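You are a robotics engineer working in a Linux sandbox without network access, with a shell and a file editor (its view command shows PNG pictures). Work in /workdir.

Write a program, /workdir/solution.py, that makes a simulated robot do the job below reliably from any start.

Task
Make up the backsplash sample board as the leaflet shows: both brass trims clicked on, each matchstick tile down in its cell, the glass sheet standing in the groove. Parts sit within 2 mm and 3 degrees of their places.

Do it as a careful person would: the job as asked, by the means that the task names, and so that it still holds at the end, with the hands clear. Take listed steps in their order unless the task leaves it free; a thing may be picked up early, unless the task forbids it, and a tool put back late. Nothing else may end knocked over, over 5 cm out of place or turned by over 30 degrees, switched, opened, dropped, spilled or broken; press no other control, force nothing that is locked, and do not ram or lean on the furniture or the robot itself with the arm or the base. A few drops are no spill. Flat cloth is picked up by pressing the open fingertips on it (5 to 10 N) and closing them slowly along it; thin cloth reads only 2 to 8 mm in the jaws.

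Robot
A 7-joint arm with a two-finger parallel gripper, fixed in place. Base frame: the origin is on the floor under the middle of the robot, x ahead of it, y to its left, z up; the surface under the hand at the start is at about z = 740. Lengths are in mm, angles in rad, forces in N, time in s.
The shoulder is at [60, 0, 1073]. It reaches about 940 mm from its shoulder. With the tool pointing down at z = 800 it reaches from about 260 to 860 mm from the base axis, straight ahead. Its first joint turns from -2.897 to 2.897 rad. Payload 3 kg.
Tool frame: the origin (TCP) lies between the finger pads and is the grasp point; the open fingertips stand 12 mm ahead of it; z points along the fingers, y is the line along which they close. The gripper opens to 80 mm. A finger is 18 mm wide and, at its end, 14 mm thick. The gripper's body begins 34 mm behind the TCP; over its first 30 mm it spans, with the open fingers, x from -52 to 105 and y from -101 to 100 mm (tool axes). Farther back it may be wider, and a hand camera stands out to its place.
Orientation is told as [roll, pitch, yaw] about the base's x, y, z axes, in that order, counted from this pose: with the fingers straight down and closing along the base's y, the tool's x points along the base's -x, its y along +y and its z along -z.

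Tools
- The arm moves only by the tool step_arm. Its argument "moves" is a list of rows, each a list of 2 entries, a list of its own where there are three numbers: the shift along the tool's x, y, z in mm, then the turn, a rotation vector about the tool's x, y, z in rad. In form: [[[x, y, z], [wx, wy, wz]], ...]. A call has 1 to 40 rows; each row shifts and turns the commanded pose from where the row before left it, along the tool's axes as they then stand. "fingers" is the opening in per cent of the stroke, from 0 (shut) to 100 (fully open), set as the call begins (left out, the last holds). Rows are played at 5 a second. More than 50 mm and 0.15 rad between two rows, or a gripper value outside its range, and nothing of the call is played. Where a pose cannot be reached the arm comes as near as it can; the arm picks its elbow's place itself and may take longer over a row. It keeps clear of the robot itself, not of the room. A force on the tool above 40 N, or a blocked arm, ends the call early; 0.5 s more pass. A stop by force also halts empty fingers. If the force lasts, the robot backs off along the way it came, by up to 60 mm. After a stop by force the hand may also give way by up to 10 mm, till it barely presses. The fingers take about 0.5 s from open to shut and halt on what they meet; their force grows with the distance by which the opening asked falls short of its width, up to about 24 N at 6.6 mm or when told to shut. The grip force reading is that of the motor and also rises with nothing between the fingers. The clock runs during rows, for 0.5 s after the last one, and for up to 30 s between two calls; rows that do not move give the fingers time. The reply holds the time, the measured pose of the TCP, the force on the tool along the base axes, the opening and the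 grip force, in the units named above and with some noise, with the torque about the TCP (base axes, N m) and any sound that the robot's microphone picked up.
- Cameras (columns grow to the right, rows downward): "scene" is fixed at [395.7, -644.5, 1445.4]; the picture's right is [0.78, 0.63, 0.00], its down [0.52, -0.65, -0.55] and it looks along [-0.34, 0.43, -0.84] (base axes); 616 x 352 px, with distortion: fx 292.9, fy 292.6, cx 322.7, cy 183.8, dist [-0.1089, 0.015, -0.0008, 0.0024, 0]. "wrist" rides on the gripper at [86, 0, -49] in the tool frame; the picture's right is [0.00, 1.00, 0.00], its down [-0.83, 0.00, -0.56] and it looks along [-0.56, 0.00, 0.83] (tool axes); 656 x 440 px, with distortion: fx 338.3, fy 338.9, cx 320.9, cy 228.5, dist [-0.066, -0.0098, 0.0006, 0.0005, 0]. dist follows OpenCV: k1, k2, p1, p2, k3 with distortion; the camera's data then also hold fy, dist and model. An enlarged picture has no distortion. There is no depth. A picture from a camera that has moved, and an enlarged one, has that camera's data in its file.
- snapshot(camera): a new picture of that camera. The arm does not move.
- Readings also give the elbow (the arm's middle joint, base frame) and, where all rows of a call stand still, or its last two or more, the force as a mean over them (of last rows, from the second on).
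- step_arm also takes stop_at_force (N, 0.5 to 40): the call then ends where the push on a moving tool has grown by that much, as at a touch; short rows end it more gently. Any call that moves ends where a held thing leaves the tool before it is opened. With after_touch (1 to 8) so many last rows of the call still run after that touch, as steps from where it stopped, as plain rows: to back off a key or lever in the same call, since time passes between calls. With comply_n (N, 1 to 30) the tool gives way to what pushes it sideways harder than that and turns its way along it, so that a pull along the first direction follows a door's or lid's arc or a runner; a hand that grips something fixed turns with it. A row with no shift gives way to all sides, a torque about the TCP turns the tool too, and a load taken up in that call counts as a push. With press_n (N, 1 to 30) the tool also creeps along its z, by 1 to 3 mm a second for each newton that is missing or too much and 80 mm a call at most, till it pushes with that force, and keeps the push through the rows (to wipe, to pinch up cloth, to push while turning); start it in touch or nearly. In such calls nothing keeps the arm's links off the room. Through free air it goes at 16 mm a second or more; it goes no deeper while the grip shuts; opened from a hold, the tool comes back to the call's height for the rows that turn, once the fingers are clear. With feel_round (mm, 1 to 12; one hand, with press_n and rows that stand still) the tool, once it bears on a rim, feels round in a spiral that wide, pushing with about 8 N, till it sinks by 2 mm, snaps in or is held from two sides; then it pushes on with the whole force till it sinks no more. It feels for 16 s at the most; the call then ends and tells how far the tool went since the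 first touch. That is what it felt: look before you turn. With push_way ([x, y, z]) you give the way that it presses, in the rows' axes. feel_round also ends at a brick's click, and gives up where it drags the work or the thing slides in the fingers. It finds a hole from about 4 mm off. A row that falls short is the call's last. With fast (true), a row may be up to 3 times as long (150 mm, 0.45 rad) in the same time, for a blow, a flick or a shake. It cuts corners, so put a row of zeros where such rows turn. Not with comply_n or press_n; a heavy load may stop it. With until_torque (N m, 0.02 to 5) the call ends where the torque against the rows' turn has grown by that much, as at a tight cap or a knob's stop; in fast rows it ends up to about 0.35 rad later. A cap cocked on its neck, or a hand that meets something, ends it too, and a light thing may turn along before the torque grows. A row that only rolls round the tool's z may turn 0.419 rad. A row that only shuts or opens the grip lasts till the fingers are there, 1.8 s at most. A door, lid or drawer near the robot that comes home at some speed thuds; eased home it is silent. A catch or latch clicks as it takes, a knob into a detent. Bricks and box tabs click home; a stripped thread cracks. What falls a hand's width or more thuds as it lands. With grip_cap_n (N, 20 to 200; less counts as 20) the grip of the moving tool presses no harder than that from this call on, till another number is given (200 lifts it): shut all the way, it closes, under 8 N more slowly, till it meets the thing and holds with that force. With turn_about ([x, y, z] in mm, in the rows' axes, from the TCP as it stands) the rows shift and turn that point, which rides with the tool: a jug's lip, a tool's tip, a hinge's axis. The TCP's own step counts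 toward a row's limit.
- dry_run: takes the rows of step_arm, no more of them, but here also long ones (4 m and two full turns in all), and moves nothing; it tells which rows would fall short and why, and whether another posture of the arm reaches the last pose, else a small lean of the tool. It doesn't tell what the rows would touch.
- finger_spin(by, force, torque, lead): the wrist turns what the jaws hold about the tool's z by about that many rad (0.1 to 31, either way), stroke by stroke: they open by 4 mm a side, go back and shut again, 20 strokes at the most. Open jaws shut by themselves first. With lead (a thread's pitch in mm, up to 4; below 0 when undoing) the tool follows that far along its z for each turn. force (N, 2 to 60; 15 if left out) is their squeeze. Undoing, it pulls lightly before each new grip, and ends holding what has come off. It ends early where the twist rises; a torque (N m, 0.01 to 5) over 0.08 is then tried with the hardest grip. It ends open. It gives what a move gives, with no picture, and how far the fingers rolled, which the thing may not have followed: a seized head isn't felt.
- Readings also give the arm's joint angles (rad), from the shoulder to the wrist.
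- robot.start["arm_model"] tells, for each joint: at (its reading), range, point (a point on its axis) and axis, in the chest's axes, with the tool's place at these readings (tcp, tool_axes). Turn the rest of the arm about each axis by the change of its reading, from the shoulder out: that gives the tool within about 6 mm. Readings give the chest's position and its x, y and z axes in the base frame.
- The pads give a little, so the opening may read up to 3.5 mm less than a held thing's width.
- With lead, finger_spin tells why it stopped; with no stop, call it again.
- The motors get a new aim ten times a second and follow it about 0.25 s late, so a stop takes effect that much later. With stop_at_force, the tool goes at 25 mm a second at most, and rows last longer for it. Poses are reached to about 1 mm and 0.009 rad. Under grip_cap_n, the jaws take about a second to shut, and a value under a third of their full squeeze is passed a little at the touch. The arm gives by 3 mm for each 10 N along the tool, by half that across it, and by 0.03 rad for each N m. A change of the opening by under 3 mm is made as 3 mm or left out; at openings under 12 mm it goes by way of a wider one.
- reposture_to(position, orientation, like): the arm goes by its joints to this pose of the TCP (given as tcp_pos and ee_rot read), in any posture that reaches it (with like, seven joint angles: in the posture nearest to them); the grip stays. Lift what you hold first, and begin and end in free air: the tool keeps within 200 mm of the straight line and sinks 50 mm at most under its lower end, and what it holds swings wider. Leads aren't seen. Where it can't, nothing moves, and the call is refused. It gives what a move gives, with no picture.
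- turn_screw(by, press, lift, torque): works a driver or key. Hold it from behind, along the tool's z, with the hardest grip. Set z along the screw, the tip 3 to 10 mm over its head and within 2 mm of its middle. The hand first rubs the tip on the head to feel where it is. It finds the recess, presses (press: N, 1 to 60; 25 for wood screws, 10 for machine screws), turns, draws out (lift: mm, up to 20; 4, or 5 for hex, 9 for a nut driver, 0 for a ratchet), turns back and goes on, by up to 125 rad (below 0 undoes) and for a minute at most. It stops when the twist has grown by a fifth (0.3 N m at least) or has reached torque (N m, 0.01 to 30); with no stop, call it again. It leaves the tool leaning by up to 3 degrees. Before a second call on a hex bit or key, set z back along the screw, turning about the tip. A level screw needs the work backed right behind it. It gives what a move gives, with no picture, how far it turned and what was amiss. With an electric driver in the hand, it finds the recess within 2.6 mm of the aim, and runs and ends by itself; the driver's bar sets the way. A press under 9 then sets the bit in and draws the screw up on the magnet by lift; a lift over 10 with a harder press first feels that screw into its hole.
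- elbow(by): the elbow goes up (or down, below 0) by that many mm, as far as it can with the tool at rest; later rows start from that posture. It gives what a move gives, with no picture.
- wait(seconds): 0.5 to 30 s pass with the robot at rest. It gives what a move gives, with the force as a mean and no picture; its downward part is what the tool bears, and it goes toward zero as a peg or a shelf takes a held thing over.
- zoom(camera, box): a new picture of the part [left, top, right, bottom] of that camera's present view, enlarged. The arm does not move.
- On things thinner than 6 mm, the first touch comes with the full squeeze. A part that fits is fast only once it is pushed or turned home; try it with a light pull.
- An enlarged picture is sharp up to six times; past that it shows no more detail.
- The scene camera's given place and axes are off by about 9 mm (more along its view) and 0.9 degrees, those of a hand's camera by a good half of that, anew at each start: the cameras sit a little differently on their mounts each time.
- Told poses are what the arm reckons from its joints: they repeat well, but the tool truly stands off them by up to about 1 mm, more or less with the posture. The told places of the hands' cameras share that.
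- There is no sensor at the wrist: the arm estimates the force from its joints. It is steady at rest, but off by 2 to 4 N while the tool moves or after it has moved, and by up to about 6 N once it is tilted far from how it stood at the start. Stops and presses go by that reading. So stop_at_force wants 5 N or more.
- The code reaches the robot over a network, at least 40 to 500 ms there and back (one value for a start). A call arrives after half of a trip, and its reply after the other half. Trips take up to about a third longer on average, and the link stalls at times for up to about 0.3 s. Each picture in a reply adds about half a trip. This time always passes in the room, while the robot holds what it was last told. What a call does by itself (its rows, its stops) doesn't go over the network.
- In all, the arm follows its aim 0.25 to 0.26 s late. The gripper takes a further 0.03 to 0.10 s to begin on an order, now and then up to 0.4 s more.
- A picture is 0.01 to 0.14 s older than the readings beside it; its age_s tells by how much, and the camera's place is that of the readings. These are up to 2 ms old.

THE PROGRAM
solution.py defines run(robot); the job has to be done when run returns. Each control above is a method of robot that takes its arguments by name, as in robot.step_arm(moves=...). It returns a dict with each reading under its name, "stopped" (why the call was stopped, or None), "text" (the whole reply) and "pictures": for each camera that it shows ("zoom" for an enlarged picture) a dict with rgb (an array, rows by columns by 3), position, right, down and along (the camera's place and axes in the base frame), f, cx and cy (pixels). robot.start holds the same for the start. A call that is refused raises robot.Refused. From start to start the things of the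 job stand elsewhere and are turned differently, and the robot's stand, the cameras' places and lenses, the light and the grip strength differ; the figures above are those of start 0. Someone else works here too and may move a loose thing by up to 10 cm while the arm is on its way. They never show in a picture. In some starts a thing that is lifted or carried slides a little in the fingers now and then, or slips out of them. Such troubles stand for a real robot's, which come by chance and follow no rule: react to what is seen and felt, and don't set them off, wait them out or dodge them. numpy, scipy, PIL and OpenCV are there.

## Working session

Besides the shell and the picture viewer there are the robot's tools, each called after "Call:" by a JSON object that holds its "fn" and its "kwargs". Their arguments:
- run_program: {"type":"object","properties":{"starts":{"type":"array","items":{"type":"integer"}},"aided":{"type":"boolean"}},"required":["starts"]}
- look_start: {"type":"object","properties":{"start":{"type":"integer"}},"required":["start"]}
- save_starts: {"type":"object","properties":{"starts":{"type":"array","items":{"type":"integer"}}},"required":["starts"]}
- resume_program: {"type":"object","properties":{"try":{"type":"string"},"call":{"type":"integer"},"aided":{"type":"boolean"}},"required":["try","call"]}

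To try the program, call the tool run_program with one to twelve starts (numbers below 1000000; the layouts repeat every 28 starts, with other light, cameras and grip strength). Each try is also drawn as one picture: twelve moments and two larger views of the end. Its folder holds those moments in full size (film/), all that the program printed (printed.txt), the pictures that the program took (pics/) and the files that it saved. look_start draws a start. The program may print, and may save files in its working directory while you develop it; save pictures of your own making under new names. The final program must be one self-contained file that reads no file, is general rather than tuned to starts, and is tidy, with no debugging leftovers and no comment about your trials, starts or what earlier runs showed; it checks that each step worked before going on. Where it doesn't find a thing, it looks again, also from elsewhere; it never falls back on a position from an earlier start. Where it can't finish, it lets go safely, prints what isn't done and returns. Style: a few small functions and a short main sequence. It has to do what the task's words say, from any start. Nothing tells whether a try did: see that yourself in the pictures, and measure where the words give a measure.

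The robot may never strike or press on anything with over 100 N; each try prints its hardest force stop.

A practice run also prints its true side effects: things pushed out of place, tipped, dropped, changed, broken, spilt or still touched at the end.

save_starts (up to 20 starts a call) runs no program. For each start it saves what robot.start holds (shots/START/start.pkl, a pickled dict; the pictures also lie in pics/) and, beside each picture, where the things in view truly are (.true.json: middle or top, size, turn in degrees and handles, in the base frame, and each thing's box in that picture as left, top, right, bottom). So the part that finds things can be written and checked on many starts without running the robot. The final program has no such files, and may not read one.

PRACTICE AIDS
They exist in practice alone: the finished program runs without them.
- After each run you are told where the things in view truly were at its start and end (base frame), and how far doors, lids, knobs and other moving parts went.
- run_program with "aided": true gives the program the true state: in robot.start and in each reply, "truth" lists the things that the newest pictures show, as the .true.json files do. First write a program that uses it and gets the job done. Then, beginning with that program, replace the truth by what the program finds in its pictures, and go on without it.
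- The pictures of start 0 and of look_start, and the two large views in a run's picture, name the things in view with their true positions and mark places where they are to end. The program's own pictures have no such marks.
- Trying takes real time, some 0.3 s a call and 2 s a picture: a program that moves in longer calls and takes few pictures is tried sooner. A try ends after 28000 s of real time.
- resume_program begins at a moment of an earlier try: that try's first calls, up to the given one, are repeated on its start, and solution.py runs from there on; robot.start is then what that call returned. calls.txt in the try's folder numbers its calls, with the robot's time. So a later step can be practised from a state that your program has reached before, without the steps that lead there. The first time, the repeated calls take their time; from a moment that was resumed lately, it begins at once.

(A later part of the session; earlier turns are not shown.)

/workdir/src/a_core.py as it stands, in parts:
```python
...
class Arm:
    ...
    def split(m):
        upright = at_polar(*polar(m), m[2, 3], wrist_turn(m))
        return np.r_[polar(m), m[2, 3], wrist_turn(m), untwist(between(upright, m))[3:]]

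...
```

Call:
{"fn": "run_program", "kwargs": {"starts": [0,1,2,3,4,5,6,7,8,9,10,11], "aided": true}}

```text
start 0: the program ran to its end; ended at 2741 s after 1176 calls; force stops 1, the hardest at 40 N; side effects: none; picture: runs/018_start0/film.png
truly, at the start (base frame, mm): medium matchstick tile middle [451.0, 246.0, 745.0], turned 81.0 degrees; short matchstick tile middle [690.0, -265.0, 745.0], turned 112.0 degrees; medium matchstick tile middle [722.0, 166.0, 745.0], turned 106.0 degrees; long matchstick tile middle [541.0, -422.0, 745.0], turned -23.0 degrees; long matchstick tile middle [361.0, 382.0, 745.0], turned 173.0 degrees; short matchstick tile middle [620.0, 216.0, 745.0], turned -143.0 degrees; medium matchstick tile middle [661.0, -379.0, 745.0], turned -1.0 degrees; medium matchstick tile middle [362.0, -273.0, 745.0], turned -108.0 degrees; medium matchstick tile middle [539.0, 200.0, 745.0], turned -171.0 degrees; medium matchstick tile middle [547.0, 418.0, 745.0], turned 162.0 degrees; short matchstick tile middle [427.0, 163.0, 745.0], turned 16.0 degrees; long matchstick tile middle [761.0, -44.0, 745.0], turned -49.0 degrees; long matchstick tile middle [565.0, -303.0, 745.0], turned -22.0 degrees; short matchstick tile middle [753.0, -127.0, 745.0], turned -21.0 degrees; long matchstick tile middle [749.0, -424.0, 745.0], turned 15.0 degrees; short matchstick tile middle [453.0, -278.0, 745.0], turned 51.0 degrees
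truly, at the end (base frame, mm): medium matchstick tile middle [591.0, 13.0, 766.0], turned 90.0 degrees; short matchstick tile middle [628.0, 0.0, 768.0], turned -90.0 degrees; medium matchstick tile middle [630.0, -65.0, 766.0], turned 90.0 degrees; long matchstick tile middle [610.0, 52.0, 766.0], turned 90.0 degrees; long matchstick tile middle [535.0, 0.0, 766.0], turned 90.0 degrees; short matchstick tile middle [535.0, -78.0, 766.0], turned 90.0 degrees; medium matchstick tile middle [630.0, 65.0, 766.0], turned 90.0 degrees; medium matchstick tile middle [592.0, -65.0, 766.0], turned -90.0 degrees; medium matchstick tile middle [573.0, 65.0, 766.0], turned 89.0 degrees; medium matchstick tile middle [552.0, 432.0, 745.0], turned 159.0 degrees; short matchstick tile middle [573.0, -78.0, 766.0], turned -90.0 degrees; long matchstick tile middle [554.0, 52.0, 766.0], turned -90.0 degrees; long matchstick tile middle [554.0, -52.0, 766.0], turned -90.0 degrees; short matchstick tile middle [534.0, 78.0, 766.0], turned -90.0 degrees; long matchstick tile middle [611.0, -52.0, 766.0], turned -90.0 degrees; short matchstick tile middle [592.0, 78.0, 766.0], turned 90.0 degrees
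Not done: 3 white
Not done: 11 white

start 1: the program ran to its end; ended at 659 s after 437 calls; force stops 0; side effects: none; picture: runs/018_start1/film.png
truly, at the start (base frame, mm): medium matchstick tile middle [885.0, -254.0, 745.0], turned 137.0 degrees; short matchstick tile middle [304.0, -314.0, 745.0], turned 17.0 degrees; medium matchstick tile middle [394.0, -262.0, 745.0], turned -146.0 degrees; long matchstick tile middle [363.0, -681.0, 745.0], turned -33.0 degrees; long matchstick tile middle [349.0, -175.0, 745.0], turned -99.0 degrees; short matchstick tile middle [550.0, -541.0, 745.0], turned 159.0 degrees; medium matchstick tile middle [76.0, -486.0, 745.0], turned 23.0 degrees; medium matchstick tile middle [214.0, -441.0, 745.0], turned -129.0 degrees; medium matchstick tile middle [791.0, -92.0, 745.0], turned -168.0 degrees; medium matchstick tile middle [668.0, -294.0, 745.0], turned -22.0 degrees; short matchstick tile middle [498.0, -113.0, 745.0], turned -65.0 degrees; long matchstick tile middle [668.0, 7.0, 745.0], turned -99.0 degrees; long matchstick tile middle [355.0, -759.0, 745.0], turned -32.0 degrees; short matchstick tile middle [59.0, -630.0, 745.0], turned 169.0 degrees; long matchstick tile middle [192.0, -698.0, 745.0], turned 159.0 degrees; glass sheet middle [346.0, -540.0, 793.0], turned -44.0 degrees
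truly, at the end (base frame, mm): medium matchstick tile middle [463.0, -374.0, 766.0], turned 45.0 degrees; short matchstick tile middle [481.0, -409.0, 766.0], turned 45.0 degrees; medium matchstick tile middle [435.0, -455.0, 766.0], turned -135.0 degrees; long matchstick tile middle [321.0, -703.0, 745.0], turned -33.0 degrees; long matchstick tile middle [414.0, -342.0, 766.0], turned -135.0 degrees; short matchstick tile middle [358.0, -398.0, 766.0], turned 45.0 degrees; medium matchstick tile middle [527.0, -364.0, 766.0], turned 45.0 degrees; medium matchstick tile middle [408.0, -429.0, 766.0], turned -135.0 degrees; medium matchstick tile middle [486.0, -324.0, 766.0], turned -135.0 degrees; medium matchstick tile middle [431.0, -378.0, 766.0], turned 45.0 degrees; short matchstick tile middle [386.0, -425.0, 766.0], turned -135.0 degrees; long matchstick tile middle [463.0, -319.0, 766.0], turned -135.0 degrees; long matchstick tile middle [390.0, -393.0, 766.0], turned 45.0 degrees; short matchstick tile middle [469.0, -287.0, 766.0], turned -134.0 degrees; long matchstick tile middle [430.0, -433.0, 766.0], turned -135.0 degrees; short matchstick tile middle [509.0, -328.0, 766.0], turned 45.0 degrees
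Not done: 5 white

start 2: the program ran to its end; ended at 737 s after 451 calls; force stops 0; side effects: none; picture: runs/018_start2/film.png
truly, at the start (base frame, mm): medium matchstick tile middle [715.0, 136.0, 745.0], turned 120.0 degrees; short matchstick tile middle [475.0, -276.0, 745.0], turned -71.0 degrees; medium matchstick tile middle [428.0, 361.0, 745.0], turned 2.0 degrees; long matchstick tile middle [588.0, -339.0, 745.0], turned 96.0 degrees; long matchstick tile middle [677.0, 480.0, 745.0], turned 12.0 degrees; short matchstick tile middle [575.0, 428.0, 745.0], turned -22.0 degrees; medium matchstick tile middle [508.0, -406.0, 745.0], turned 130.0 degrees; medium matchstick tile middle [383.0, -208.0, 745.0], turned 94.0 degrees; medium matchstick tile middle [526.0, 367.0, 745.0], turned 172.0 degrees; medium matchstick tile middle [482.0, 483.0, 745.0], turned 167.0 degrees; short matchstick tile middle [392.0, 228.0, 745.0], turned 3.0 degrees; long matchstick tile middle [699.0, 276.0, 745.0], turned -57.0 degrees; long matchstick tile middle [735.0, -272.0, 745.0], turned 85.0 degrees; short matchstick tile middle [336.0, -53.0, 745.0], turned -125.0 degrees; long matchstick tile middle [678.0, -461.0, 745.0], turned -135.0 degrees; short matchstick tile middle [319.0, -361.0, 745.0], turned 145.0 degrees
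truly, at the end (base frame, mm): medium matchstick tile middle [579.0, 65.0, 766.0], turned 90.0 degrees; short matchstick tile middle [484.0, 78.0, 766.0], turned -90.0 degrees; medium matchstick tile middle [580.0, -65.0, 766.0], turned -90.0 degrees; long matchstick tile middle [561.0, 52.0, 766.0], turned 90.0 degrees; long matchstick tile middle [560.0, -52.0, 766.0], turned -90.0 degrees; short matchstick tile middle [541.0, 78.0, 766.0], turned -90.0 degrees; medium matchstick tile middle [542.0, 13.0, 766.0], turned 90.0 degrees; medium matchstick tile middle [542.0, -65.0, 766.0], turned 89.0 degrees; medium matchstick tile middle [523.0, 65.0, 766.0], turned 90.0 degrees; medium matchstick tile middle [522.0, -13.0, 766.0], turned 90.0 degrees; short matchstick tile middle [522.0, -78.0, 766.0], turned -90.0 degrees; long matchstick tile middle [504.0, 52.0, 766.0], turned -90.0 degrees; long matchstick tile middle [504.0, -52.0, 766.0], turned 90.0 degrees; short matchstick tile middle [580.0, 0.0, 766.0], turned -90.0 degrees; long matchstick tile middle [484.0, 0.0, 766.0], turned -90.0 degrees; short matchstick tile middle [484.0, -78.0, 766.0], turned 90.0 degrees
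Not done: 18 glass

start 3: the program ran to its end; ended at 1382 s after 790 calls; force stops 0; side effects: none; picture: runs/018_start3/film.png
truly, at the start (base frame, mm): medium matchstick tile middle [458.0, 205.0, 745.0], turned 3.0 degrees; short matchstick tile middle [439.0, -63.0, 745.0], turned -107.0 degrees; medium matchstick tile middle [605.0, 167.0, 745.0], turned -178.0 degrees; long matchstick tile middle [416.0, -186.0, 745.0], turned 100.0 degrees; long matchstick tile middle [379.0, 118.0, 745.0], turned 36.0 degrees; short matchstick tile middle [389.0, 210.0, 745.0], turned -93.0 degrees; medium matchstick tile middle [771.0, -372.0, 745.0], turned -66.0 degrees; medium matchstick tile middle [693.0, -359.0, 745.0], turned 132.0 degrees; medium matchstick tile middle [317.0, 338.0, 745.0], turned 77.0 degrees; medium matchstick tile middle [730.0, 81.0, 745.0], turned 88.0 degrees; short matchstick tile middle [556.0, 119.0, 745.0], turned -11.0 degrees; long matchstick tile middle [744.0, 351.0, 745.0], turned 39.0 degrees; long matchstick tile middle [489.0, -403.0, 745.0], turned 132.0 degrees; short matchstick tile middle [556.0, -315.0, 745.0], turned 111.0 degrees; long matchstick tile middle [752.0, -528.0, 745.0], turned -157.0 degrees; short matchstick tile middle [636.0, -425.0, 745.0], turned -98.0 degrees
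truly, at the end (base frame, mm): medium matchstick tile middle [629.0, 15.0, 766.0], turned -90.0 degrees; short matchstick tile middle [630.0, -50.0, 766.0], turned -91.0 degrees; medium matchstick tile middle [630.0, -115.0, 766.0], turned 90.0 degrees; long matchstick tile middle [610.0, 2.0, 766.0], turned 90.0 degrees; long matchstick tile middle [611.0, -102.0, 766.0], turned 90.0 degrees; short matchstick tile middle [535.0, -128.0, 766.0], turned 90.0 degrees; medium matchstick tile middle [592.0, -37.0, 766.0], turned -89.0 degrees; medium matchstick tile middle [669.0, -376.0, 745.0], turned 143.0 degrees; medium matchstick tile middle [572.0, 15.0, 766.0], turned 90.0 degrees; medium matchstick tile middle [592.0, -115.0, 766.0], turned 90.0 degrees; short matchstick tile middle [573.0, -128.0, 766.0], turned -90.0 degrees; long matchstick tile middle [553.0, 2.0, 766.0], turned 90.0 degrees; long matchstick tile middle [554.0, -102.0, 766.0], turned 90.0 degrees; short matchstick tile middle [534.0, 27.0, 766.0], turned 90.0 degrees; long matchstick tile middle [535.0, -50.0, 766.0], turned -90.0 degrees; short matchstick tile middle [592.0, 28.0, 766.0], turned -89.0 degrees
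Not done: 1 brass
Not done: 4 blue
Not done: 9 white
Not done: 11 white
Not done: 12 teal

start 4: the program ran to its end; ended at 1142 s after 718 calls; force stops 24, the hardest at 40 N; side effects: none; picture: runs/018_start4/film.png
truly, at the start (base frame, mm): medium matchstick tile middle [571.0, 197.0, 745.0], turned -50.0 degrees; short matchstick tile middle [822.0, -286.0, 745.0], turned -174.0 degrees; medium matchstick tile middle [489.0, 364.0, 745.0], turned 1.0 degrees; long matchstick tile middle [348.0, -353.0, 745.0], turned 38.0 degrees; long matchstick tile middle [482.0, 467.0, 745.0], turned 90.0 degrees; short matchstick tile middle [653.0, 163.0, 745.0], turned 164.0 degrees; medium matchstick tile middle [595.0, -246.0, 745.0], turned -3.0 degrees; medium matchstick tile middle [299.0, -180.0, 745.0], turned 11.0 degrees; medium matchstick tile middle [392.0, 370.0, 745.0], turned 45.0 degrees; medium matchstick tile middle [701.0, 279.0, 745.0], turned -79.0 degrees; short matchstick tile middle [359.0, 230.0, 745.0], turned -23.0 degrees; long matchstick tile middle [656.0, 387.0, 745.0], turned 24.0 degrees; long matchstick tile middle [783.0, -176.0, 745.0], turned 125.0 degrees; short matchstick tile middle [632.0, -332.0, 745.0], turned 162.0 degrees; long matchstick tile middle [653.0, -460.0, 745.0], turned -80.0 degrees; short matchstick tile middle [267.0, -84.0, 745.0], turned 130.0 degrees
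truly, at the end (base frame, mm): medium matchstick tile middle [580.0, 65.0, 766.0], turned -90.0 degrees; short matchstick tile middle [484.0, 78.0, 766.0], turned -90.0 degrees; medium matchstick tile middle [580.0, -65.0, 766.0], turned -90.0 degrees; long matchstick tile middle [560.0, 52.0, 766.0], turned 90.0 degrees; long matchstick tile middle [560.0, -52.0, 766.0], turned 90.0 degrees; short matchstick tile middle [541.0, 78.0, 766.0], turned 90.0 degrees; medium matchstick tile middle [542.0, 13.0, 766.0], turned 90.0 degrees; medium matchstick tile middle [522.0, -13.0, 766.0], turned 90.0 degrees; medium matchstick tile middle [523.0, 65.0, 766.0], turned 89.0 degrees; medium matchstick tile middle [542.0, -65.0, 766.0], turned -90.0 degrees; short matchstick tile middle [522.0, -78.0, 766.0], turned -90.0 degrees; long matchstick tile middle [504.0, 52.0, 766.0], turned -90.0 degrees; long matchstick tile middle [503.0, -52.0, 766.0], turned 90.0 degrees; short matchstick tile middle [580.0, 0.0, 766.0], turned -89.0 degrees; long matchstick tile middle [484.0, 0.0, 766.0], turned -90.0 degrees; short matchstick tile middle [485.0, -78.0, 766.0], turned 90.0 degrees
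Not done: 18 glass

start 5: the program ran to its end; ended at 750 s after 488 calls; force stops 1, the hardest at 40 N; side effects: none; picture: runs/018_start5/film.png
truly, at the start (base frame, mm): medium matchstick tile middle [589.0, 430.0, 745.0], turned 79.0 degrees; short matchstick tile middle [646.0, -445.0, 745.0], turned -12.0 degrees; medium matchstick tile middle [398.0, 314.0, 745.0], turned 180.0 degrees; long matchstick tile middle [390.0, -169.0, 745.0], turned -114.0 degrees; long matchstick tile middle [603.0, 301.0, 745.0], turned 13.0 degrees; short matchstick tile middle [736.0, 57.0, 745.0], turned 153.0 degrees; medium matchstick tile middle [659.0, -349.0, 745.0], turned -101.0 degrees; medium matchstick tile middle [550.0, -342.0, 745.0], turned -95.0 degrees; medium matchstick tile middle [764.0, 222.0, 745.0], turned -81.0 degrees; medium matchstick tile middle [450.0, 380.0, 745.0], turned -158.0 degrees; short matchstick tile middle [548.0, 245.0, 745.0], turned -24.0 degrees; long matchstick tile middle [822.0, 425.0, 745.0], turned 119.0 degrees; long matchstick tile middle [759.0, -383.0, 745.0], turned 66.0 degrees; short matchstick tile middle [536.0, -435.0, 745.0], turned -128.0 degrees; long matchstick tile middle [788.0, -224.0, 745.0], turned 95.0 degrees; short matchstick tile middle [362.0, -368.0, 745.0], turned -65.0 degrees
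truly, at the end (base frame, mm): medium matchstick tile middle [630.0, 15.0, 766.0], turned 90.0 degrees; short matchstick tile middle [629.0, -50.0, 766.0], turned 90.0 degrees; medium matchstick tile middle [630.0, -115.0, 766.0], turned 91.0 degrees; long matchstick tile middle [611.0, 2.0, 766.0], turned -90.0 degrees; long matchstick tile middle [611.0, -102.0, 766.0], turned -90.0 degrees; short matchstick tile middle [591.0, 28.0, 766.0], turned 90.0 degrees; medium matchstick tile middle [592.0, -37.0, 766.0], turned -90.0 degrees; medium matchstick tile middle [572.0, -63.0, 766.0], turned -90.0 degrees; medium matchstick tile middle [573.0, 15.0, 766.0], turned -90.0 degrees; medium matchstick tile middle [591.0, -115.0, 766.0], turned 90.0 degrees; short matchstick tile middle [572.0, -128.0, 766.0], turned -90.0 degrees; long matchstick tile middle [554.0, 2.0, 766.0], turned 90.0 degrees; long matchstick tile middle [553.0, -102.0, 766.0], turned 90.0 degrees; short matchstick tile middle [534.0, 28.0, 766.0], turned -90.0 degrees; long matchstick tile middle [788.0, -224.0, 745.0], turned 95.0 degrees; short matchstick tile middle [535.0, -128.0, 766.0], turned -90.0 degrees
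Not done: 16 grey

start 6: the program ran to its end; ended at 674 s after 408 calls; force stops 1, the hardest at 40 N; side effects: none; picture: runs/018_start6/film.png
truly, at the start (base frame, mm): medium matchstick tile middle [712.0, 256.0, 745.0], turned -65.0 degrees; short matchstick tile middle [507.0, -480.0, 745.0], turned 113.0 degrees; medium matchstick tile middle [473.0, 369.0, 745.0], turned 53.0 degrees; long matchstick tile middle [349.0, -241.0, 745.0], turned -19.0 degrees; long matchstick tile middle [750.0, 340.0, 745.0], turned -21.0 degrees; short matchstick tile middle [716.0, -48.0, 745.0], turned 36.0 degrees; medium matchstick tile middle [717.0, -405.0, 745.0], turned 23.0 degrees; medium matchstick tile middle [633.0, -340.0, 745.0], turned -173.0 degrees; medium matchstick tile middle [512.0, 281.0, 745.0], turned -85.0 degrees; medium matchstick tile middle [709.0, 123.0, 745.0], turned -177.0 degrees; short matchstick tile middle [496.0, 188.0, 745.0], turned -16.0 degrees; long matchstick tile middle [631.0, 181.0, 745.0], turned 70.0 degrees; long matchstick tile middle [392.0, -103.0, 745.0], turned 144.0 degrees; short matchstick tile middle [718.0, -213.0, 745.0], turned 22.0 degrees; long matchstick tile middle [515.0, -349.0, 745.0], turned 163.0 degrees; short matchstick tile middle [431.0, -486.0, 745.0], turned 58.0 degrees
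truly, at the end (base frame, mm): medium matchstick tile middle [542.0, -37.0, 766.0], turned -89.0 degrees; short matchstick tile middle [580.0, -50.0, 766.0], turned 90.0 degrees; medium matchstick tile middle [580.0, -115.0, 766.0], turned -90.0 degrees; long matchstick tile middle [561.0, 2.0, 766.0], turned 90.0 degrees; long matchstick tile middle [561.0, -102.0, 766.0], turned -90.0 degrees; short matchstick tile middle [484.0, -127.0, 766.0], turned 90.0 degrees; medium matchstick tile middle [580.0, 15.0, 766.0], turned 89.0 degrees; medium matchstick tile middle [541.0, -115.0, 766.0], turned 90.0 degrees; medium matchstick tile middle [523.0, 15.0, 766.0], turned -90.0 degrees; medium matchstick tile middle [523.0, -63.0, 766.0], turned 90.0 degrees; short matchstick tile middle [523.0, -128.0, 766.0], turned -90.0 degrees; long matchstick tile middle [504.0, 2.0, 766.0], turned 90.0 degrees; long matchstick tile middle [504.0, -102.0, 766.0], turned 90.0 degrees; short matchstick tile middle [485.0, 28.0, 766.0], turned 90.0 degrees; long matchstick tile middle [485.0, -50.0, 766.0], turned -90.0 degrees; short matchstick tile middle [542.0, 28.0, 766.0], turned 90.0 degrees

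start 7: the program ran to its end; ended at 713 s after 419 calls; force stops 0; side effects: none; picture: runs/018_start7/film.png
truly, at the start (base frame, mm): medium matchstick tile middle [753.0, 431.0, 745.0], turned -139.0 degrees; short matchstick tile middle [384.0, -201.0, 745.0], turned -107.0 degrees; medium matchstick tile middle [673.0, 201.0, 745.0], turned -76.0 degrees; long matchstick tile middle [317.0, -191.0, 745.0], turned -107.0 degrees; long matchstick tile middle [564.0, 189.0, 745.0], turned 158.0 degrees; short matchstick tile middle [447.0, 167.0, 745.0], turned 158.0 degrees; medium matchstick tile middle [387.0, -287.0, 745.0], turned -169.0 degrees; medium matchstick tile middle [334.0, -356.0, 745.0], turned 60.0 degrees; medium matchstick tile middle [351.0, 344.0, 745.0], turned -95.0 degrees; medium matchstick tile middle [556.0, 446.0, 745.0], turned -159.0 degrees; short matchstick tile middle [482.0, 257.0, 745.0], turned 34.0 degrees; long matchstick tile middle [765.0, 364.0, 745.0], turned 168.0 degrees; long matchstick tile middle [723.0, -413.0, 745.0], turned 2.0 degrees; short matchstick tile middle [737.0, -194.0, 745.0], turned -120.0 degrees; long matchstick tile middle [596.0, -303.0, 745.0], turned 34.0 degrees; short matchstick tile middle [633.0, -387.0, 745.0], turned -62.0 degrees
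truly, at the end (base frame, mm): medium matchstick tile middle [542.0, 13.0, 766.0], turned -90.0 degrees; short matchstick tile middle [580.0, 0.0, 766.0], turned -90.0 degrees; medium matchstick tile middle [579.0, -65.0, 766.0], turned -90.0 degrees; long matchstick tile middle [561.0, 52.0, 766.0], turned -90.0 degrees; long matchstick tile middle [561.0, -52.0, 766.0], turned 90.0 degrees; short matchstick tile middle [485.0, -78.0, 766.0], turned 90.0 degrees; medium matchstick tile middle [580.0, 65.0, 766.0], turned -90.0 degrees; medium matchstick tile middle [541.0, -65.0, 766.0], turned 90.0 degrees; medium matchstick tile middle [523.0, 65.0, 766.0], turned -90.0 degrees; medium matchstick tile middle [523.0, -13.0, 766.0], turned 90.0 degrees; short matchstick tile middle [522.0, -78.0, 766.0], turned -90.0 degrees; long matchstick tile middle [504.0, 52.0, 766.0], turned 90.0 degrees; long matchstick tile middle [503.0, -52.0, 766.0], turned 90.0 degrees; short matchstick tile middle [485.0, 78.0, 766.0], turned -90.0 degrees; long matchstick tile middle [485.0, 0.0, 766.0], turned 90.0 degrees; short matchstick tile middle [542.0, 78.0, 766.0], turned -90.0 degrees

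start 8: the program ran to its end; ended at 826 s after 417 calls; force stops 0; side effects: none; picture: runs/018_start8/film.png
truly, at the start (base frame, mm): medium matchstick tile middle [462.0, 375.0, 745.0], turned 121.0 degrees; short matchstick tile middle [707.0, -3.0, 745.0], turned -148.0 degrees; medium matchstick tile middle [278.0, 301.0, 745.0], turned -82.0 degrees; long matchstick tile middle [436.0, -150.0, 745.0], turned -49.0 degrees; long matchstick tile middle [577.0, 420.0, 745.0], turned 24.0 degrees; short matchstick tile middle [730.0, 204.0, 745.0], turned -122.0 degrees; medium matchstick tile middle [440.0, -270.0, 745.0], turned -68.0 degrees; medium matchstick tile middle [525.0, -369.0, 745.0], turned -99.0 degrees; medium matchstick tile middle [710.0, 501.0, 745.0], turned -30.0 degrees; medium matchstick tile middle [365.0, 352.0, 745.0], turned 16.0 degrees; short matchstick tile middle [425.0, 237.0, 745.0], turned -2.0 degrees; long matchstick tile middle [614.0, 304.0, 745.0], turned -167.0 degrees; long matchstick tile middle [601.0, -256.0, 745.0], turned -7.0 degrees; short matchstick tile middle [715.0, 97.0, 745.0], turned -132.0 degrees; long matchstick tile middle [690.0, -384.0, 745.0], turned 138.0 degrees; short matchstick tile middle [736.0, -287.0, 745.0], turned 80.0 degrees
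truly, at the end (base frame, mm): medium matchstick tile middle [542.0, 63.0, 766.0], turned 90.0 degrees; short matchstick tile middle [580.0, 50.0, 766.0], turned -90.0 degrees; medium matchstick tile middle [580.0, -15.0, 766.0], turned -90.0 degrees; long matchstick tile middle [561.0, 102.0, 766.0], turned -90.0 degrees; long matchstick tile middle [485.0, 50.0, 766.0], turned -90.0 degrees; short matchstick tile middle [484.0, -28.0, 766.0], turned -90.0 degrees; medium matchstick tile middle [579.0, 115.0, 766.0], turned -90.0 degrees; medium matchstick tile middle [542.0, -15.0, 766.0], turned -90.0 degrees; medium matchstick tile middle [523.0, 115.0, 766.0], turned -90.0 degrees; medium matchstick tile middle [523.0, 37.0, 766.0], turned -89.0 degrees; short matchstick tile middle [523.0, -28.0, 766.0], turned -90.0 degrees; long matchstick tile middle [503.0, 102.0, 766.0], turned 90.0 degrees; long matchstick tile middle [504.0, -2.0, 766.0], turned 90.0 degrees; short matchstick tile middle [485.0, 128.0, 766.0], turned -89.0 degrees; long matchstick tile middle [561.0, -2.0, 766.0], turned 90.0 degrees; short matchstick tile middle [541.0, 128.0, 766.0], turned 90.0 degrees

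start 9: the program ran to its end; ended at 1412 s after 773 calls; force stops 0; side effects: none; picture: runs/018_start9/film.png
truly, at the start (base frame, mm): medium matchstick tile middle [816.0, 312.0, 745.0], turned 112.0 degrees; short matchstick tile middle [328.0, -458.0, 745.0], turned 7.0 degrees; medium matchstick tile middle [817.0, 203.0, 745.0], turned -20.0 degrees; long matchstick tile middle [547.0, -500.0, 745.0], turned 6.0 degrees; long matchstick tile middle [388.0, 294.0, 745.0], turned -126.0 degrees; short matchstick tile middle [414.0, 189.0, 745.0], turned 45.0 degrees; medium matchstick tile middle [388.0, -287.0, 745.0], turned -86.0 degrees; medium matchstick tile middle [368.0, -51.0, 745.0], turned 5.0 degrees; medium matchstick tile middle [664.0, 151.0, 745.0], turned -110.0 degrees; medium matchstick tile middle [478.0, 421.0, 745.0], turned -21.0 degrees; short matchstick tile middle [522.0, 191.0, 745.0], turned 29.0 degrees; long matchstick tile middle [683.0, 442.0, 745.0], turned -149.0 degrees; long matchstick tile middle [807.0, -390.0, 745.0], turned 41.0 degrees; short matchstick tile middle [395.0, -165.0, 745.0], turned -96.0 degrees; long matchstick tile middle [576.0, -400.0, 745.0], turned -42.0 degrees; short matchstick tile middle [432.0, -454.0, 745.0], turned -151.0 degrees
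truly, at the end (base frame, mm): medium matchstick tile middle [591.0, -37.0, 766.0], turned 90.0 degrees; short matchstick tile middle [534.0, 28.0, 766.0], turned 90.0 degrees; medium matchstick tile middle [817.0, 203.0, 745.0], turned -20.0 degrees; long matchstick tile middle [611.0, 2.0, 766.0], turned 90.0 degrees; long matchstick tile middle [534.0, -50.0, 766.0], turned -90.0 degrees; short matchstick tile middle [535.0, -128.0, 766.0], turned 90.0 degrees; medium matchstick tile middle [629.0, 15.0, 766.0], turned -89.0 degrees; medium matchstick tile middle [592.0, -115.0, 766.0], turned 90.0 degrees; medium matchstick tile middle [572.0, 15.0, 766.0], turned -90.0 degrees; medium matchstick tile middle [573.0, -63.0, 766.0], turned -90.0 degrees; short matchstick tile middle [572.0, -128.0, 766.0], turned -90.0 degrees; long matchstick tile middle [554.0, 2.0, 766.0], turned 90.0 degrees; long matchstick tile middle [553.0, -102.0, 766.0], turned 90.0 degrees; short matchstick tile middle [629.0, -50.0, 766.0], turned -90.0 degrees; long matchstick tile middle [611.0, -102.0, 766.0], turned -90.0 degrees; short matchstick tile middle [592.0, 28.0, 766.0], turned -90.0 degrees
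Not done: 4 blue

start 10: the program ran to its end; ended at 826 s after 432 calls; force stops 0; side effects: none; picture: runs/018_start10/film.png
truly, at the start (base frame, mm): medium matchstick tile middle [590.0, 392.0, 745.0], turned -67.0 degrees; short matchstick tile middle [458.0, 0.0, 745.0], turned -46.0 degrees; medium matchstick tile middle [616.0, 274.0, 745.0], turned 110.0 degrees; long matchstick tile middle [766.0, -277.0, 745.0], turned 175.0 degrees; long matchstick tile middle [353.0, 185.0, 745.0], turned 135.0 degrees; short matchstick tile middle [719.0, 180.0, 745.0], turned -53.0 degrees; medium matchstick tile middle [512.0, -344.0, 745.0], turned -22.0 degrees; medium matchstick tile middle [657.0, -350.0, 745.0], turned -176.0 degrees; medium matchstick tile middle [606.0, 188.0, 745.0], turned 33.0 degrees; medium matchstick tile middle [763.0, 444.0, 745.0], turned -67.0 degrees; short matchstick tile middle [476.0, 282.0, 745.0], turned -35.0 degrees; long matchstick tile middle [416.0, 85.0, 745.0], turned 133.0 degrees; long matchstick tile middle [440.0, -189.0, 745.0], turned 99.0 degrees; short matchstick tile middle [582.0, -430.0, 745.0], turned -138.0 degrees; long matchstick tile middle [802.0, -361.0, 745.0], turned -150.0 degrees; short matchstick tile middle [428.0, -401.0, 745.0], turned 1.0 degrees
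truly, at the end (base frame, mm): medium matchstick tile middle [592.0, 13.0, 766.0], turned -90.0 degrees; short matchstick tile middle [535.0, 78.0, 766.0], turned -90.0 degrees; medium matchstick tile middle [630.0, -66.0, 766.0], turned 90.0 degrees; long matchstick tile middle [744.0, -332.0, 745.0], turned 175.0 degrees; long matchstick tile middle [611.0, -52.0, 766.0], turned 90.0 degrees; short matchstick tile middle [592.0, 78.0, 766.0], turned -90.0 degrees; medium matchstick tile middle [630.0, 65.0, 766.0], turned 90.0 degrees; medium matchstick tile middle [592.0, -65.0, 766.0], turned -90.0 degrees; medium matchstick tile middle [573.0, 65.0, 766.0], turned 90.0 degrees; medium matchstick tile middle [573.0, -13.0, 766.0], turned -90.0 degrees; short matchstick tile middle [573.0, -78.0, 766.0], turned -90.0 degrees; long matchstick tile middle [554.0, 52.0, 766.0], turned 90.0 degrees; long matchstick tile middle [554.0, -52.0, 766.0], turned 90.0 degrees; short matchstick tile middle [630.0, 0.0, 766.0], turned -90.0 degrees; long matchstick tile middle [535.0, 0.0, 766.0], turned -90.0 degrees; short matchstick tile middle [535.0, -78.0, 766.0], turned 90.0 degrees
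Not done: 5 white

start 11: the program ran to its end; ended at 831 s after 448 calls; force stops 0; side effects: none; picture: runs/018_start11/film.png
truly, at the start (base frame, mm): medium matchstick tile middle [175.0, 739.0, 745.0], turned 72.0 degrees; short matchstick tile middle [826.0, 347.0, 745.0], turned -135.0 degrees; medium matchstick tile middle [367.0, 647.0, 745.0], turned 47.0 degrees; long matchstick tile middle [450.0, 228.0, 745.0], turned 68.0 degrees; long matchstick tile middle [151.0, 535.0, 745.0], turned 19.0 degrees; short matchstick tile middle [505.0, 713.0, 745.0], turned -142.0 degrees; medium matchstick tile middle [598.0, 27.0, 745.0], turned 55.0 degrees; medium matchstick tile middle [875.0, 266.0, 745.0], turned 69.0 degrees; medium matchstick tile middle [217.0, 667.0, 745.0], turned 139.0 degrees; medium matchstick tile middle [583.0, 599.0, 745.0], turned -82.0 degrees; short matchstick tile middle [308.0, 550.0, 745.0], turned 74.0 degrees; long matchstick tile middle [461.0, 760.0, 745.0], turned 48.0 degrees; long matchstick tile middle [703.0, 279.0, 745.0], turned 50.0 degrees; short matchstick tile middle [578.0, 157.0, 745.0], turned 127.0 degrees; long matchstick tile middle [749.0, 217.0, 745.0], turned 71.0 degrees; short matchstick tile middle [825.0, 145.0, 745.0], turned 87.0 degrees
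truly, at the end (base frame, mm): medium matchstick tile middle [506.0, 527.0, 766.0], turned -45.0 degrees; short matchstick tile middle [429.0, 469.0, 766.0], turned -45.0 degrees; medium matchstick tile middle [597.0, 435.0, 766.0], turned -45.0 degrees; long matchstick tile middle [501.0, 504.0, 766.0], turned 135.0 degrees; long matchstick tile middle [484.0, 413.0, 766.0], turned -45.0 degrees; short matchstick tile middle [539.0, 358.0, 766.0], turned 134.0 degrees; medium matchstick tile middle [515.0, 462.0, 766.0], turned 135.0 degrees; medium matchstick tile middle [520.0, 431.0, 766.0], turned 135.0 degrees; medium matchstick tile middle [465.0, 486.0, 766.0], turned 135.0 degrees; medium matchstick tile middle [570.0, 407.0, 766.0], turned 135.0 degrees; short matchstick tile middle [567.0, 385.0, 766.0], turned -45.0 degrees; long matchstick tile middle [461.0, 463.0, 766.0], turned -45.0 degrees; long matchstick tile middle [535.0, 390.0, 766.0], turned 135.0 degrees; short matchstick tile middle [551.0, 480.0, 766.0], turned 135.0 degrees; long matchstick tile middle [574.0, 431.0, 766.0], turned 135.0 degrees; short matchstick tile middle [469.0, 508.0, 766.0], turned 135.0 degrees
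```

```bash
cd /workdir && cat > dev/ev.py <<'E'
import sys,re
def sections(run):
    out=[];cur=['head']
    for l in open(f'/workdir/runs/{run}/log.txt'):
        l=l.rstrip()
        if l.startswith('====='): out.append(cur);cur=[]
        cur.append(l)
    out.append(cur); return out
if __name__=='__main__':
  if ':' in sys.argv[1]:
    n=int(sys.argv[2]) if len(sys.argv)>2 and sys.argv[2].isdigit() else 40
    for spec in [a for a in sys.argv[1:] if ':' in a]:
        run,idx=spec.split(':')
        for k in idx.split(','):
            L=[];v=''
            for l in sections(run)[int(k)+1]:
                if l.startswith('  view'): v+='v'+l.split()[1]+' '; continue
                if l.startswith('final'): continue
                l=re.sub(r'np.float64|array|\s(?=\s)','',l); l=re.sub(r' q \[.*','',l)
                if len(v)>24: v=v[:10]+'..'+v[-10:]
                L.append((v+l)[:170]); v=''
            print(run,'\n'.join(L[:n]))
  else:
    for run in sys.argv[1:]:
        run=run.split('/')[-1]; s=[]
        for sec in sections(run)[1:]:
            t='\n'.join(sec)
            c={k:t.count(p) for k,p in dict(sv='survey again',pf='PICK FAILED',hn='hover None',ns='NOT SEATED',tr='TROUBLE',sl='\nslide',lo='layover',slip='left the tool',f40='40 N',rp='reposture').items()}
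            c={k:v for k,v in c.items() if v}
            if c: s.append(sec[0].split()[1]+':'+','.join(f'{k}{v if v>1 else ""}' for k,v in c.items()))
        print(run,' '.join(s))
E
python dev/ev.py runs/018_start{0..11}
```

```text
018_start0 3:ns6,sl6,lo 11:pf56,tr4 14:sl 15:sl3,f402 17:ns,sl
018_start1 2:rp 5:tr4,sl 8:sl 14:sl 15:pf2
018_start2 0:pf 1:rp 3:pf2,rp2 4:rp 8:pf 10:pf2
018_start3 0:tr,slip2 1:ns6,sl7 4:ns6,sl6 5:rp 6:ns2,sl2 8:pf,sl2 9:ns6,sl6 11:tr4 12:ns6,sl6 16:sl
018_start4 0:rp 1:sl2,rp 8:sl 13:pf 15:sl 17:tr2,sl28,f4047,rp2 18:rp
018_start5 0:rp 1:ns,sl2,f40 2:pf4 4:pf,lo 12:pf 13:sl 14:sl 16:tr4,f404
018_start6 1:rp 15:sl2,f402 16:sl
018_start7 1:rp 8:sl 10:pf 16:sl 17:pf
018_start8 1:rp 10:sl 13:pf 14:sl 17:sl
018_start9 4:sv24,tr4,rp3 5:pf,rp 8:sl 13:ns,sl 14:sl 17:pf2
018_start10 1:sl 2:rp 5:tr4,sl2 11:sl 16:sl
018_start11 1:sl 11:sl 13:sl 14:sl 15:sl2 17:sl
```

```bash
cd /workdir && python dev/ev.py 018_start0:3 26; python dev/ev.py 018_start0:11 12; python dev/ev.py 018_start1:5 8; python dev/ev.py 018_start2:18 018_start4:18 14; python dev/ev.py 018_start5:16 018_start9:4 018_start10:5 9
```

```text
018_start0 ===== 3 white 48.0 call 84
grip [ 692.82 -266.59] 686.68 [ 8. -0.] 15.0 29.0 turn 2.37
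v27 hover (([-1.8 , -0.89, -0.12]), (1.0)) | true short [-2.5 -2. 0. ] yaw -0 tilt 0
gripped 15.0 14.1 24.0 0.75
v28 in hand [ 7.44 0.07 -11.9 ] [-0.56 0.07] 0.98 | true short [ 8.7 0.8 -12.2] yaw -0 tilt 0
layover [ 599.32 -393.21]
down [0.12 0.26 0.76] 757.4 [1.1, -0.3, 1.7] False
grip [ 593.26 -388.88] 660.0 [0. 0.] 48.0 62.0 turn 1.57
v29 hover (([-0.51, 0.36, 0.14]), (1.0)) | true short [-1.5 -0. 0. ] yaw 0 tilt 0
gripped 48.0 47.0 23.6 0.83
v30 in hand [ -1.65 0.01 -11.9 ] [-1.65 0.01] 0.91 | true short [ -0.9 1.2 -12.7] yaw 90 tilt 0
v31 in hand [ -3.23 1.25 -11.9 ] [-1.58 1.24] 0.86 | true short [ 0.6 -0.4 -13.5] yaw -90 tilt 0
down [-0.41 0.38 0.91] 784.0 [0.5, 0.2, 2.0] True
pressed 4.61 [-0.5, -0.7, 3.0] 2
v32 laid [-0.18 0.84 0.01] 0.68 | true short [0.2 2.7 2. ] yaw -1 tilt 23
v33 NOT SEATED [ 0.16 -0.49 -0.19] 1.0 | true short [0.2 2.7 2. ] yaw -1 tilt 23
slide [635.39 -0.04 790.35] 575.39 by [-1.44 -0.46] turn 3.14 tilt 0.35 refused 0
touched True -2.55
slid [2.8, 1.8, 5.9] None
pressed 4.89 [0.2, 0.0, 2.4] 2
v34 laid [-0.51 0.68 -0.11] 0.68 | true short [0.2 2.7 2. ] yaw 0 tilt 24
v35 NOT SEATED [-0.97 1.76 0.08] 0.65 | true short [0.2 2.7 2. ] yaw 0 tilt 24
slide [633.14 -1.14 790.62] 573.14 by [2.64 1.44] turn 3.14 tilt 0.35 refused 0
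touched True -2.3
slid [-0.2, -2.0, 5.8] None
pressed 4.98 [-0.3, -0.9, 1.8] 2
018_start0 ===== 11 white 74.0 call 321
grip [550.64 418.98] 645.19 [0. 0.] 15.0 29.0 turn -1.02
v72 hover (([-2.93, -0.98, -0.01]), (1.0)) | true medium [-3.2 -2.1 0. ] yaw -0 tilt 0
gripped 15.0 14.1 23.8 -0.35
v73 in hand [ -0.51 0.08 -11.9 ] [-0.51 0.08] 0.73 | true medium [ -1.4 -0. -11.6] yaw 0 tilt 0
PICK FAILED None
v74 grip [548.55 419.19] 643.74 [0. 0.] 15.0 29.0 turn -1.02
v75 hover (([-0.69, -0.4 , -0.14]), (1.0)) | true medium [-1.4 -0.7 0. ] yaw -0 tilt 0
gripped 15.0 14.1 23.5 -0.27
v76 in hand [ 0.63 0.01 -11.9 ] [0.63 0.01] 0.75 | true medium [ -0.4 -0.1 -11.7] yaw 0 tilt 0
PICK FAILED None
v77 grip [548.4 419.48] 643.82 [0. 0.] 15.0 29.0 turn -1.02
018_start1 ===== 5 white 100.0 call 123
slide [ 364.79 -678.07 764.73] 743.42 by [-42.87 -21.58] turn -1.0 tilt 0.35 refused 0
touched True 0.61
slid [3.8, 0.2, 6.0] None
TROUBLE there is no pose to look from t: 228.3 | tcp_pos: [323.1, -699.2, 812.1] | ee_rot: [0.0, 0.354, -2.15] | force: [2.1, -1.2, -0.7] | torque: [0.12, 0.28, 0.21] | w
TROUBLE there is no pose to look from t: 230.4 | tcp_pos: [323.0, -699.5, 890.5] | ee_rot: [0.0, 0.352, -2.15] | force: [2.2, -1.4, -0.4] | torque: [-0.03, 0.17, 0.15] | 
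TROUBLE there is no pose to look from t: 231.9 | tcp_pos: [323.2, -699.0, 908.5] | ee_rot: [0.0, 0.355, -2.152] | force: [1.4, -1.0, -1.0] | torque: [-0.02, 0.12, 0.14] |
TROUBLE there is no pose to look from t: 233.4 | tcp_pos: [323.8, -699.1, 929.9] | ee_rot: [0.0, 0.355, -2.152] | force: [1.5, -1.1, -1.8] | torque: [-0.08, 0.18, 0.2] | 
018_start2 ===== 18 glass 200.0 call 433
v103 glass seen [ 567.27 -193.02 793. ] [-0.68 1.05 0.02] 0.67 full [-0.19 0.35 -0.97 -0. 0.23 -0.11] 0.97
grip [ 567.27 -193.02] 542.75 [0. 0.] 6.0 20.0 turn 0.27
gripped 6.0 5.9 26.8 0.41
glass down (0, 0) 0.41 [1.3, 1.4, -1.7] [-0.14, 0.12, 0.12]
v104 glass seen [619.03 -1. 806. ] [ 0.03 -4.37 0.11] 0.62 full [ 0.58 -4.9 -0.71 0. 1.83 -1.35] 0.83
018_start4 ===== 18 glass 200.0 call 698
reposture [-0.208, -0.236, 0.208, 2.466, 0.056, 0.901, -0.044] [-0.02 0.59 0.13 -0. -0. 0. ] None
v122 glass seen [ 563.13 -181.59 793. ] [-3.11 -0.57 0.45] 0.76 full [-2.82 -1.11 -0.78 -0. 0.1 0.39] 0.97
grip [ 563.13 -181.59] 534.9 [0. 0.] 6.0 20.0 turn 0.34
gripped 6.0 6.1 31.7 0.58
glass down (0, 0) 0.68 [-1.5, -0.7, -0.8] [0.27, -0.14, -0.12]
v123 glass seen [608.45 -1.29 806. ] [-1.06 5.86 -0.01] 0.78 full [-1.33 5.37 -0.67 0. -0.09 0.02] 0.81
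018_start5 ===== 16 grey 100.0 call 448
TROUBLE it can be neither gripped nor slid t: 681.2 | tcp_pos: [534.0, 27.7, 853.1] | ee_rot: [0.003, 0.002, 1.565] | force: [-0.5, -0.5, 0.6] | torque: [0.18, -0.02, -0.
TROUBLE it can be neither gripped nor slid t: 683.5 | tcp_pos: [534.0, 28.2, 890.0] | ee_rot: [0.002, 0.002, 1.565] | force: [-0.5, -2.7, -0.9] | torque: [0.31, -0.15, 0.
TROUBLE it can be neither gripped nor slid t: 685.4 | tcp_pos: [533.9, 28.2, 909.2] | ee_rot: [0.003, 0.002, 1.565] | force: [-0.1, -0.6, 0.9] | torque: [0.06, -0.13, 0.1
TROUBLE it can be neither gripped nor slid t: 687.3 | tcp_pos: [534.3, 28.4, 930.4] | ee_rot: [0.003, 0.002, 1.565] | force: [0.6, -0.9, 0.8] | torque: [0.24, 0.05, 0.08]
018_start9 ===== 4 blue 74.0 call 102
survey again
v31 v32 v3..5 v36 v37 survey again
v38 v39 v4..2 v43 v44 survey again
v45 v46 v4..9 v50 v51 survey again
v52 v53 v5..6 v57 v58 survey again
v59 v60 v6..3 v64 v65 survey again
v66 v67 v6..0 v71 v72 TROUBLE it was not found t: 336.4 | tcp_pos: [546.9, -458.3, 1085.7] | ee_rot: [0.0, 0.501, 2.388] | force: [0.6, -0.4, -0.6] | mean force: [0.24, -
reposture [-0.086, -0.229, -0.009, 2.468, -0.009, 0.901, 0.01] [ 0.21 -0.11 -0.34 -0. -0. -0. ] None
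survey again
v73 v74 v7..7 v78 v79 survey again
v80 v81 v8..4 v85 v86 survey again
v87 v88 v8..1 v92 v93 survey again
v94 v95 v9.. v99 v100 survey again
v101 v102 ..v106 v107 survey again
v108 v109 ..v113 v114 TROUBLE it was not found t: 515.8 | tcp_pos: [545.1, -458.1, 1085.6] | ee_rot: [-0.003, 0.503, 2.382] | force: [-0.9, 0.6, -0.1] | mean force: [-1.1
reposture [-0.089, -0.227, -0.005, 2.468, -0.003, 0.902, 0.003] [ 0.11 0.36 -0.96 -0. 0. 0. ] None
survey again
v115 v116 ..v120 v121 survey again
v122 v123 ..v127 v128 survey again
v129 v130 ..v134 v135 survey again
v136 v137 ..v141 v142 survey again
v143 v144 ..v148 v149 survey again
v150 v151 ..v155 v156 TROUBLE it was not found t: 696.0 | tcp_pos: [545.5, -458.2, 1085.3] | ee_rot: [0.004, 0.496, 2.391] | force: [-0.3, -0.2, -0.4] | mean force: [-0.5
reposture [-0.093, -0.229, -0.002, 2.464, 0.003, 0.908, 0.0] [ 0.17 0.32 0.44 0. -0. -0. ] None
survey again
v157 v158 ..v162 v163 survey again
v164 v165 ..v169 v170 survey again
v171 v172 ..v176 v177 survey again
v178 v179 ..v183 v184 survey again
v185 v186 ..v190 v191 survey again
v192 v193 ..v197 v198 TROUBLE it was not found t: 875.9 | tcp_pos: [544.3, -457.3, 1084.8] | ee_rot: [-0.004, 0.498, 2.384] | force: [1.0, 0.7, -0.5] | mean force: [0.56,
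018_start10 ===== 5 white 100.0 call 132
slide [ 767.61 -274.28 764.73] 758.91 by [-224.16 -59.81] turn 1.86 tilt 0.35 refused 0
touched True -0.36
slid [1.2, 2.0, 3.0] None
v36 slide [ 653.44 -304.35 764.73] 666.93 by [ 92.7 -24.94] turn -1.18 tilt 0.35 refused 0
touched True 0.12
slid [-2.0, 2.1, 2.8] None
TROUBLE there is no pose to look from t: 328.1 | tcp_pos: [745.3, -328.8, 812.1] | ee_rot: [0.0, 0.349, -1.657] | force: [0.4, 0.9, -2.2] | torque: [0.02, 0.08, -0.07] | 
TROUBLE there is no pose to look from t: 332.8 | tcp_pos: [745.4, -329.1, 889.4] | ee_rot: [0.0, 0.349, -1.658] | force: [-1.4, 1.6, 0.1] | torque: [-0.16, -0.08, -0.07] 
TROUBLE there is no pose to look from t: 336.9 | tcp_pos: [745.4, -328.8, 909.0] | ee_rot: [0.0, 0.351, -1.658] | force: [-1.0, 2.5, -2.4] | torque: [-0.23, -0.1, -0.04] 
TROUBLE there is no pose to look from t: 341.2 | tcp_pos: [745.1, -328.5, 929.8] | ee_rot: [0.0, 0.349, -1.656] | force: [0.6, 2.1, -1.2] | torque: [-0.25, 0.04, -0.06] |
```

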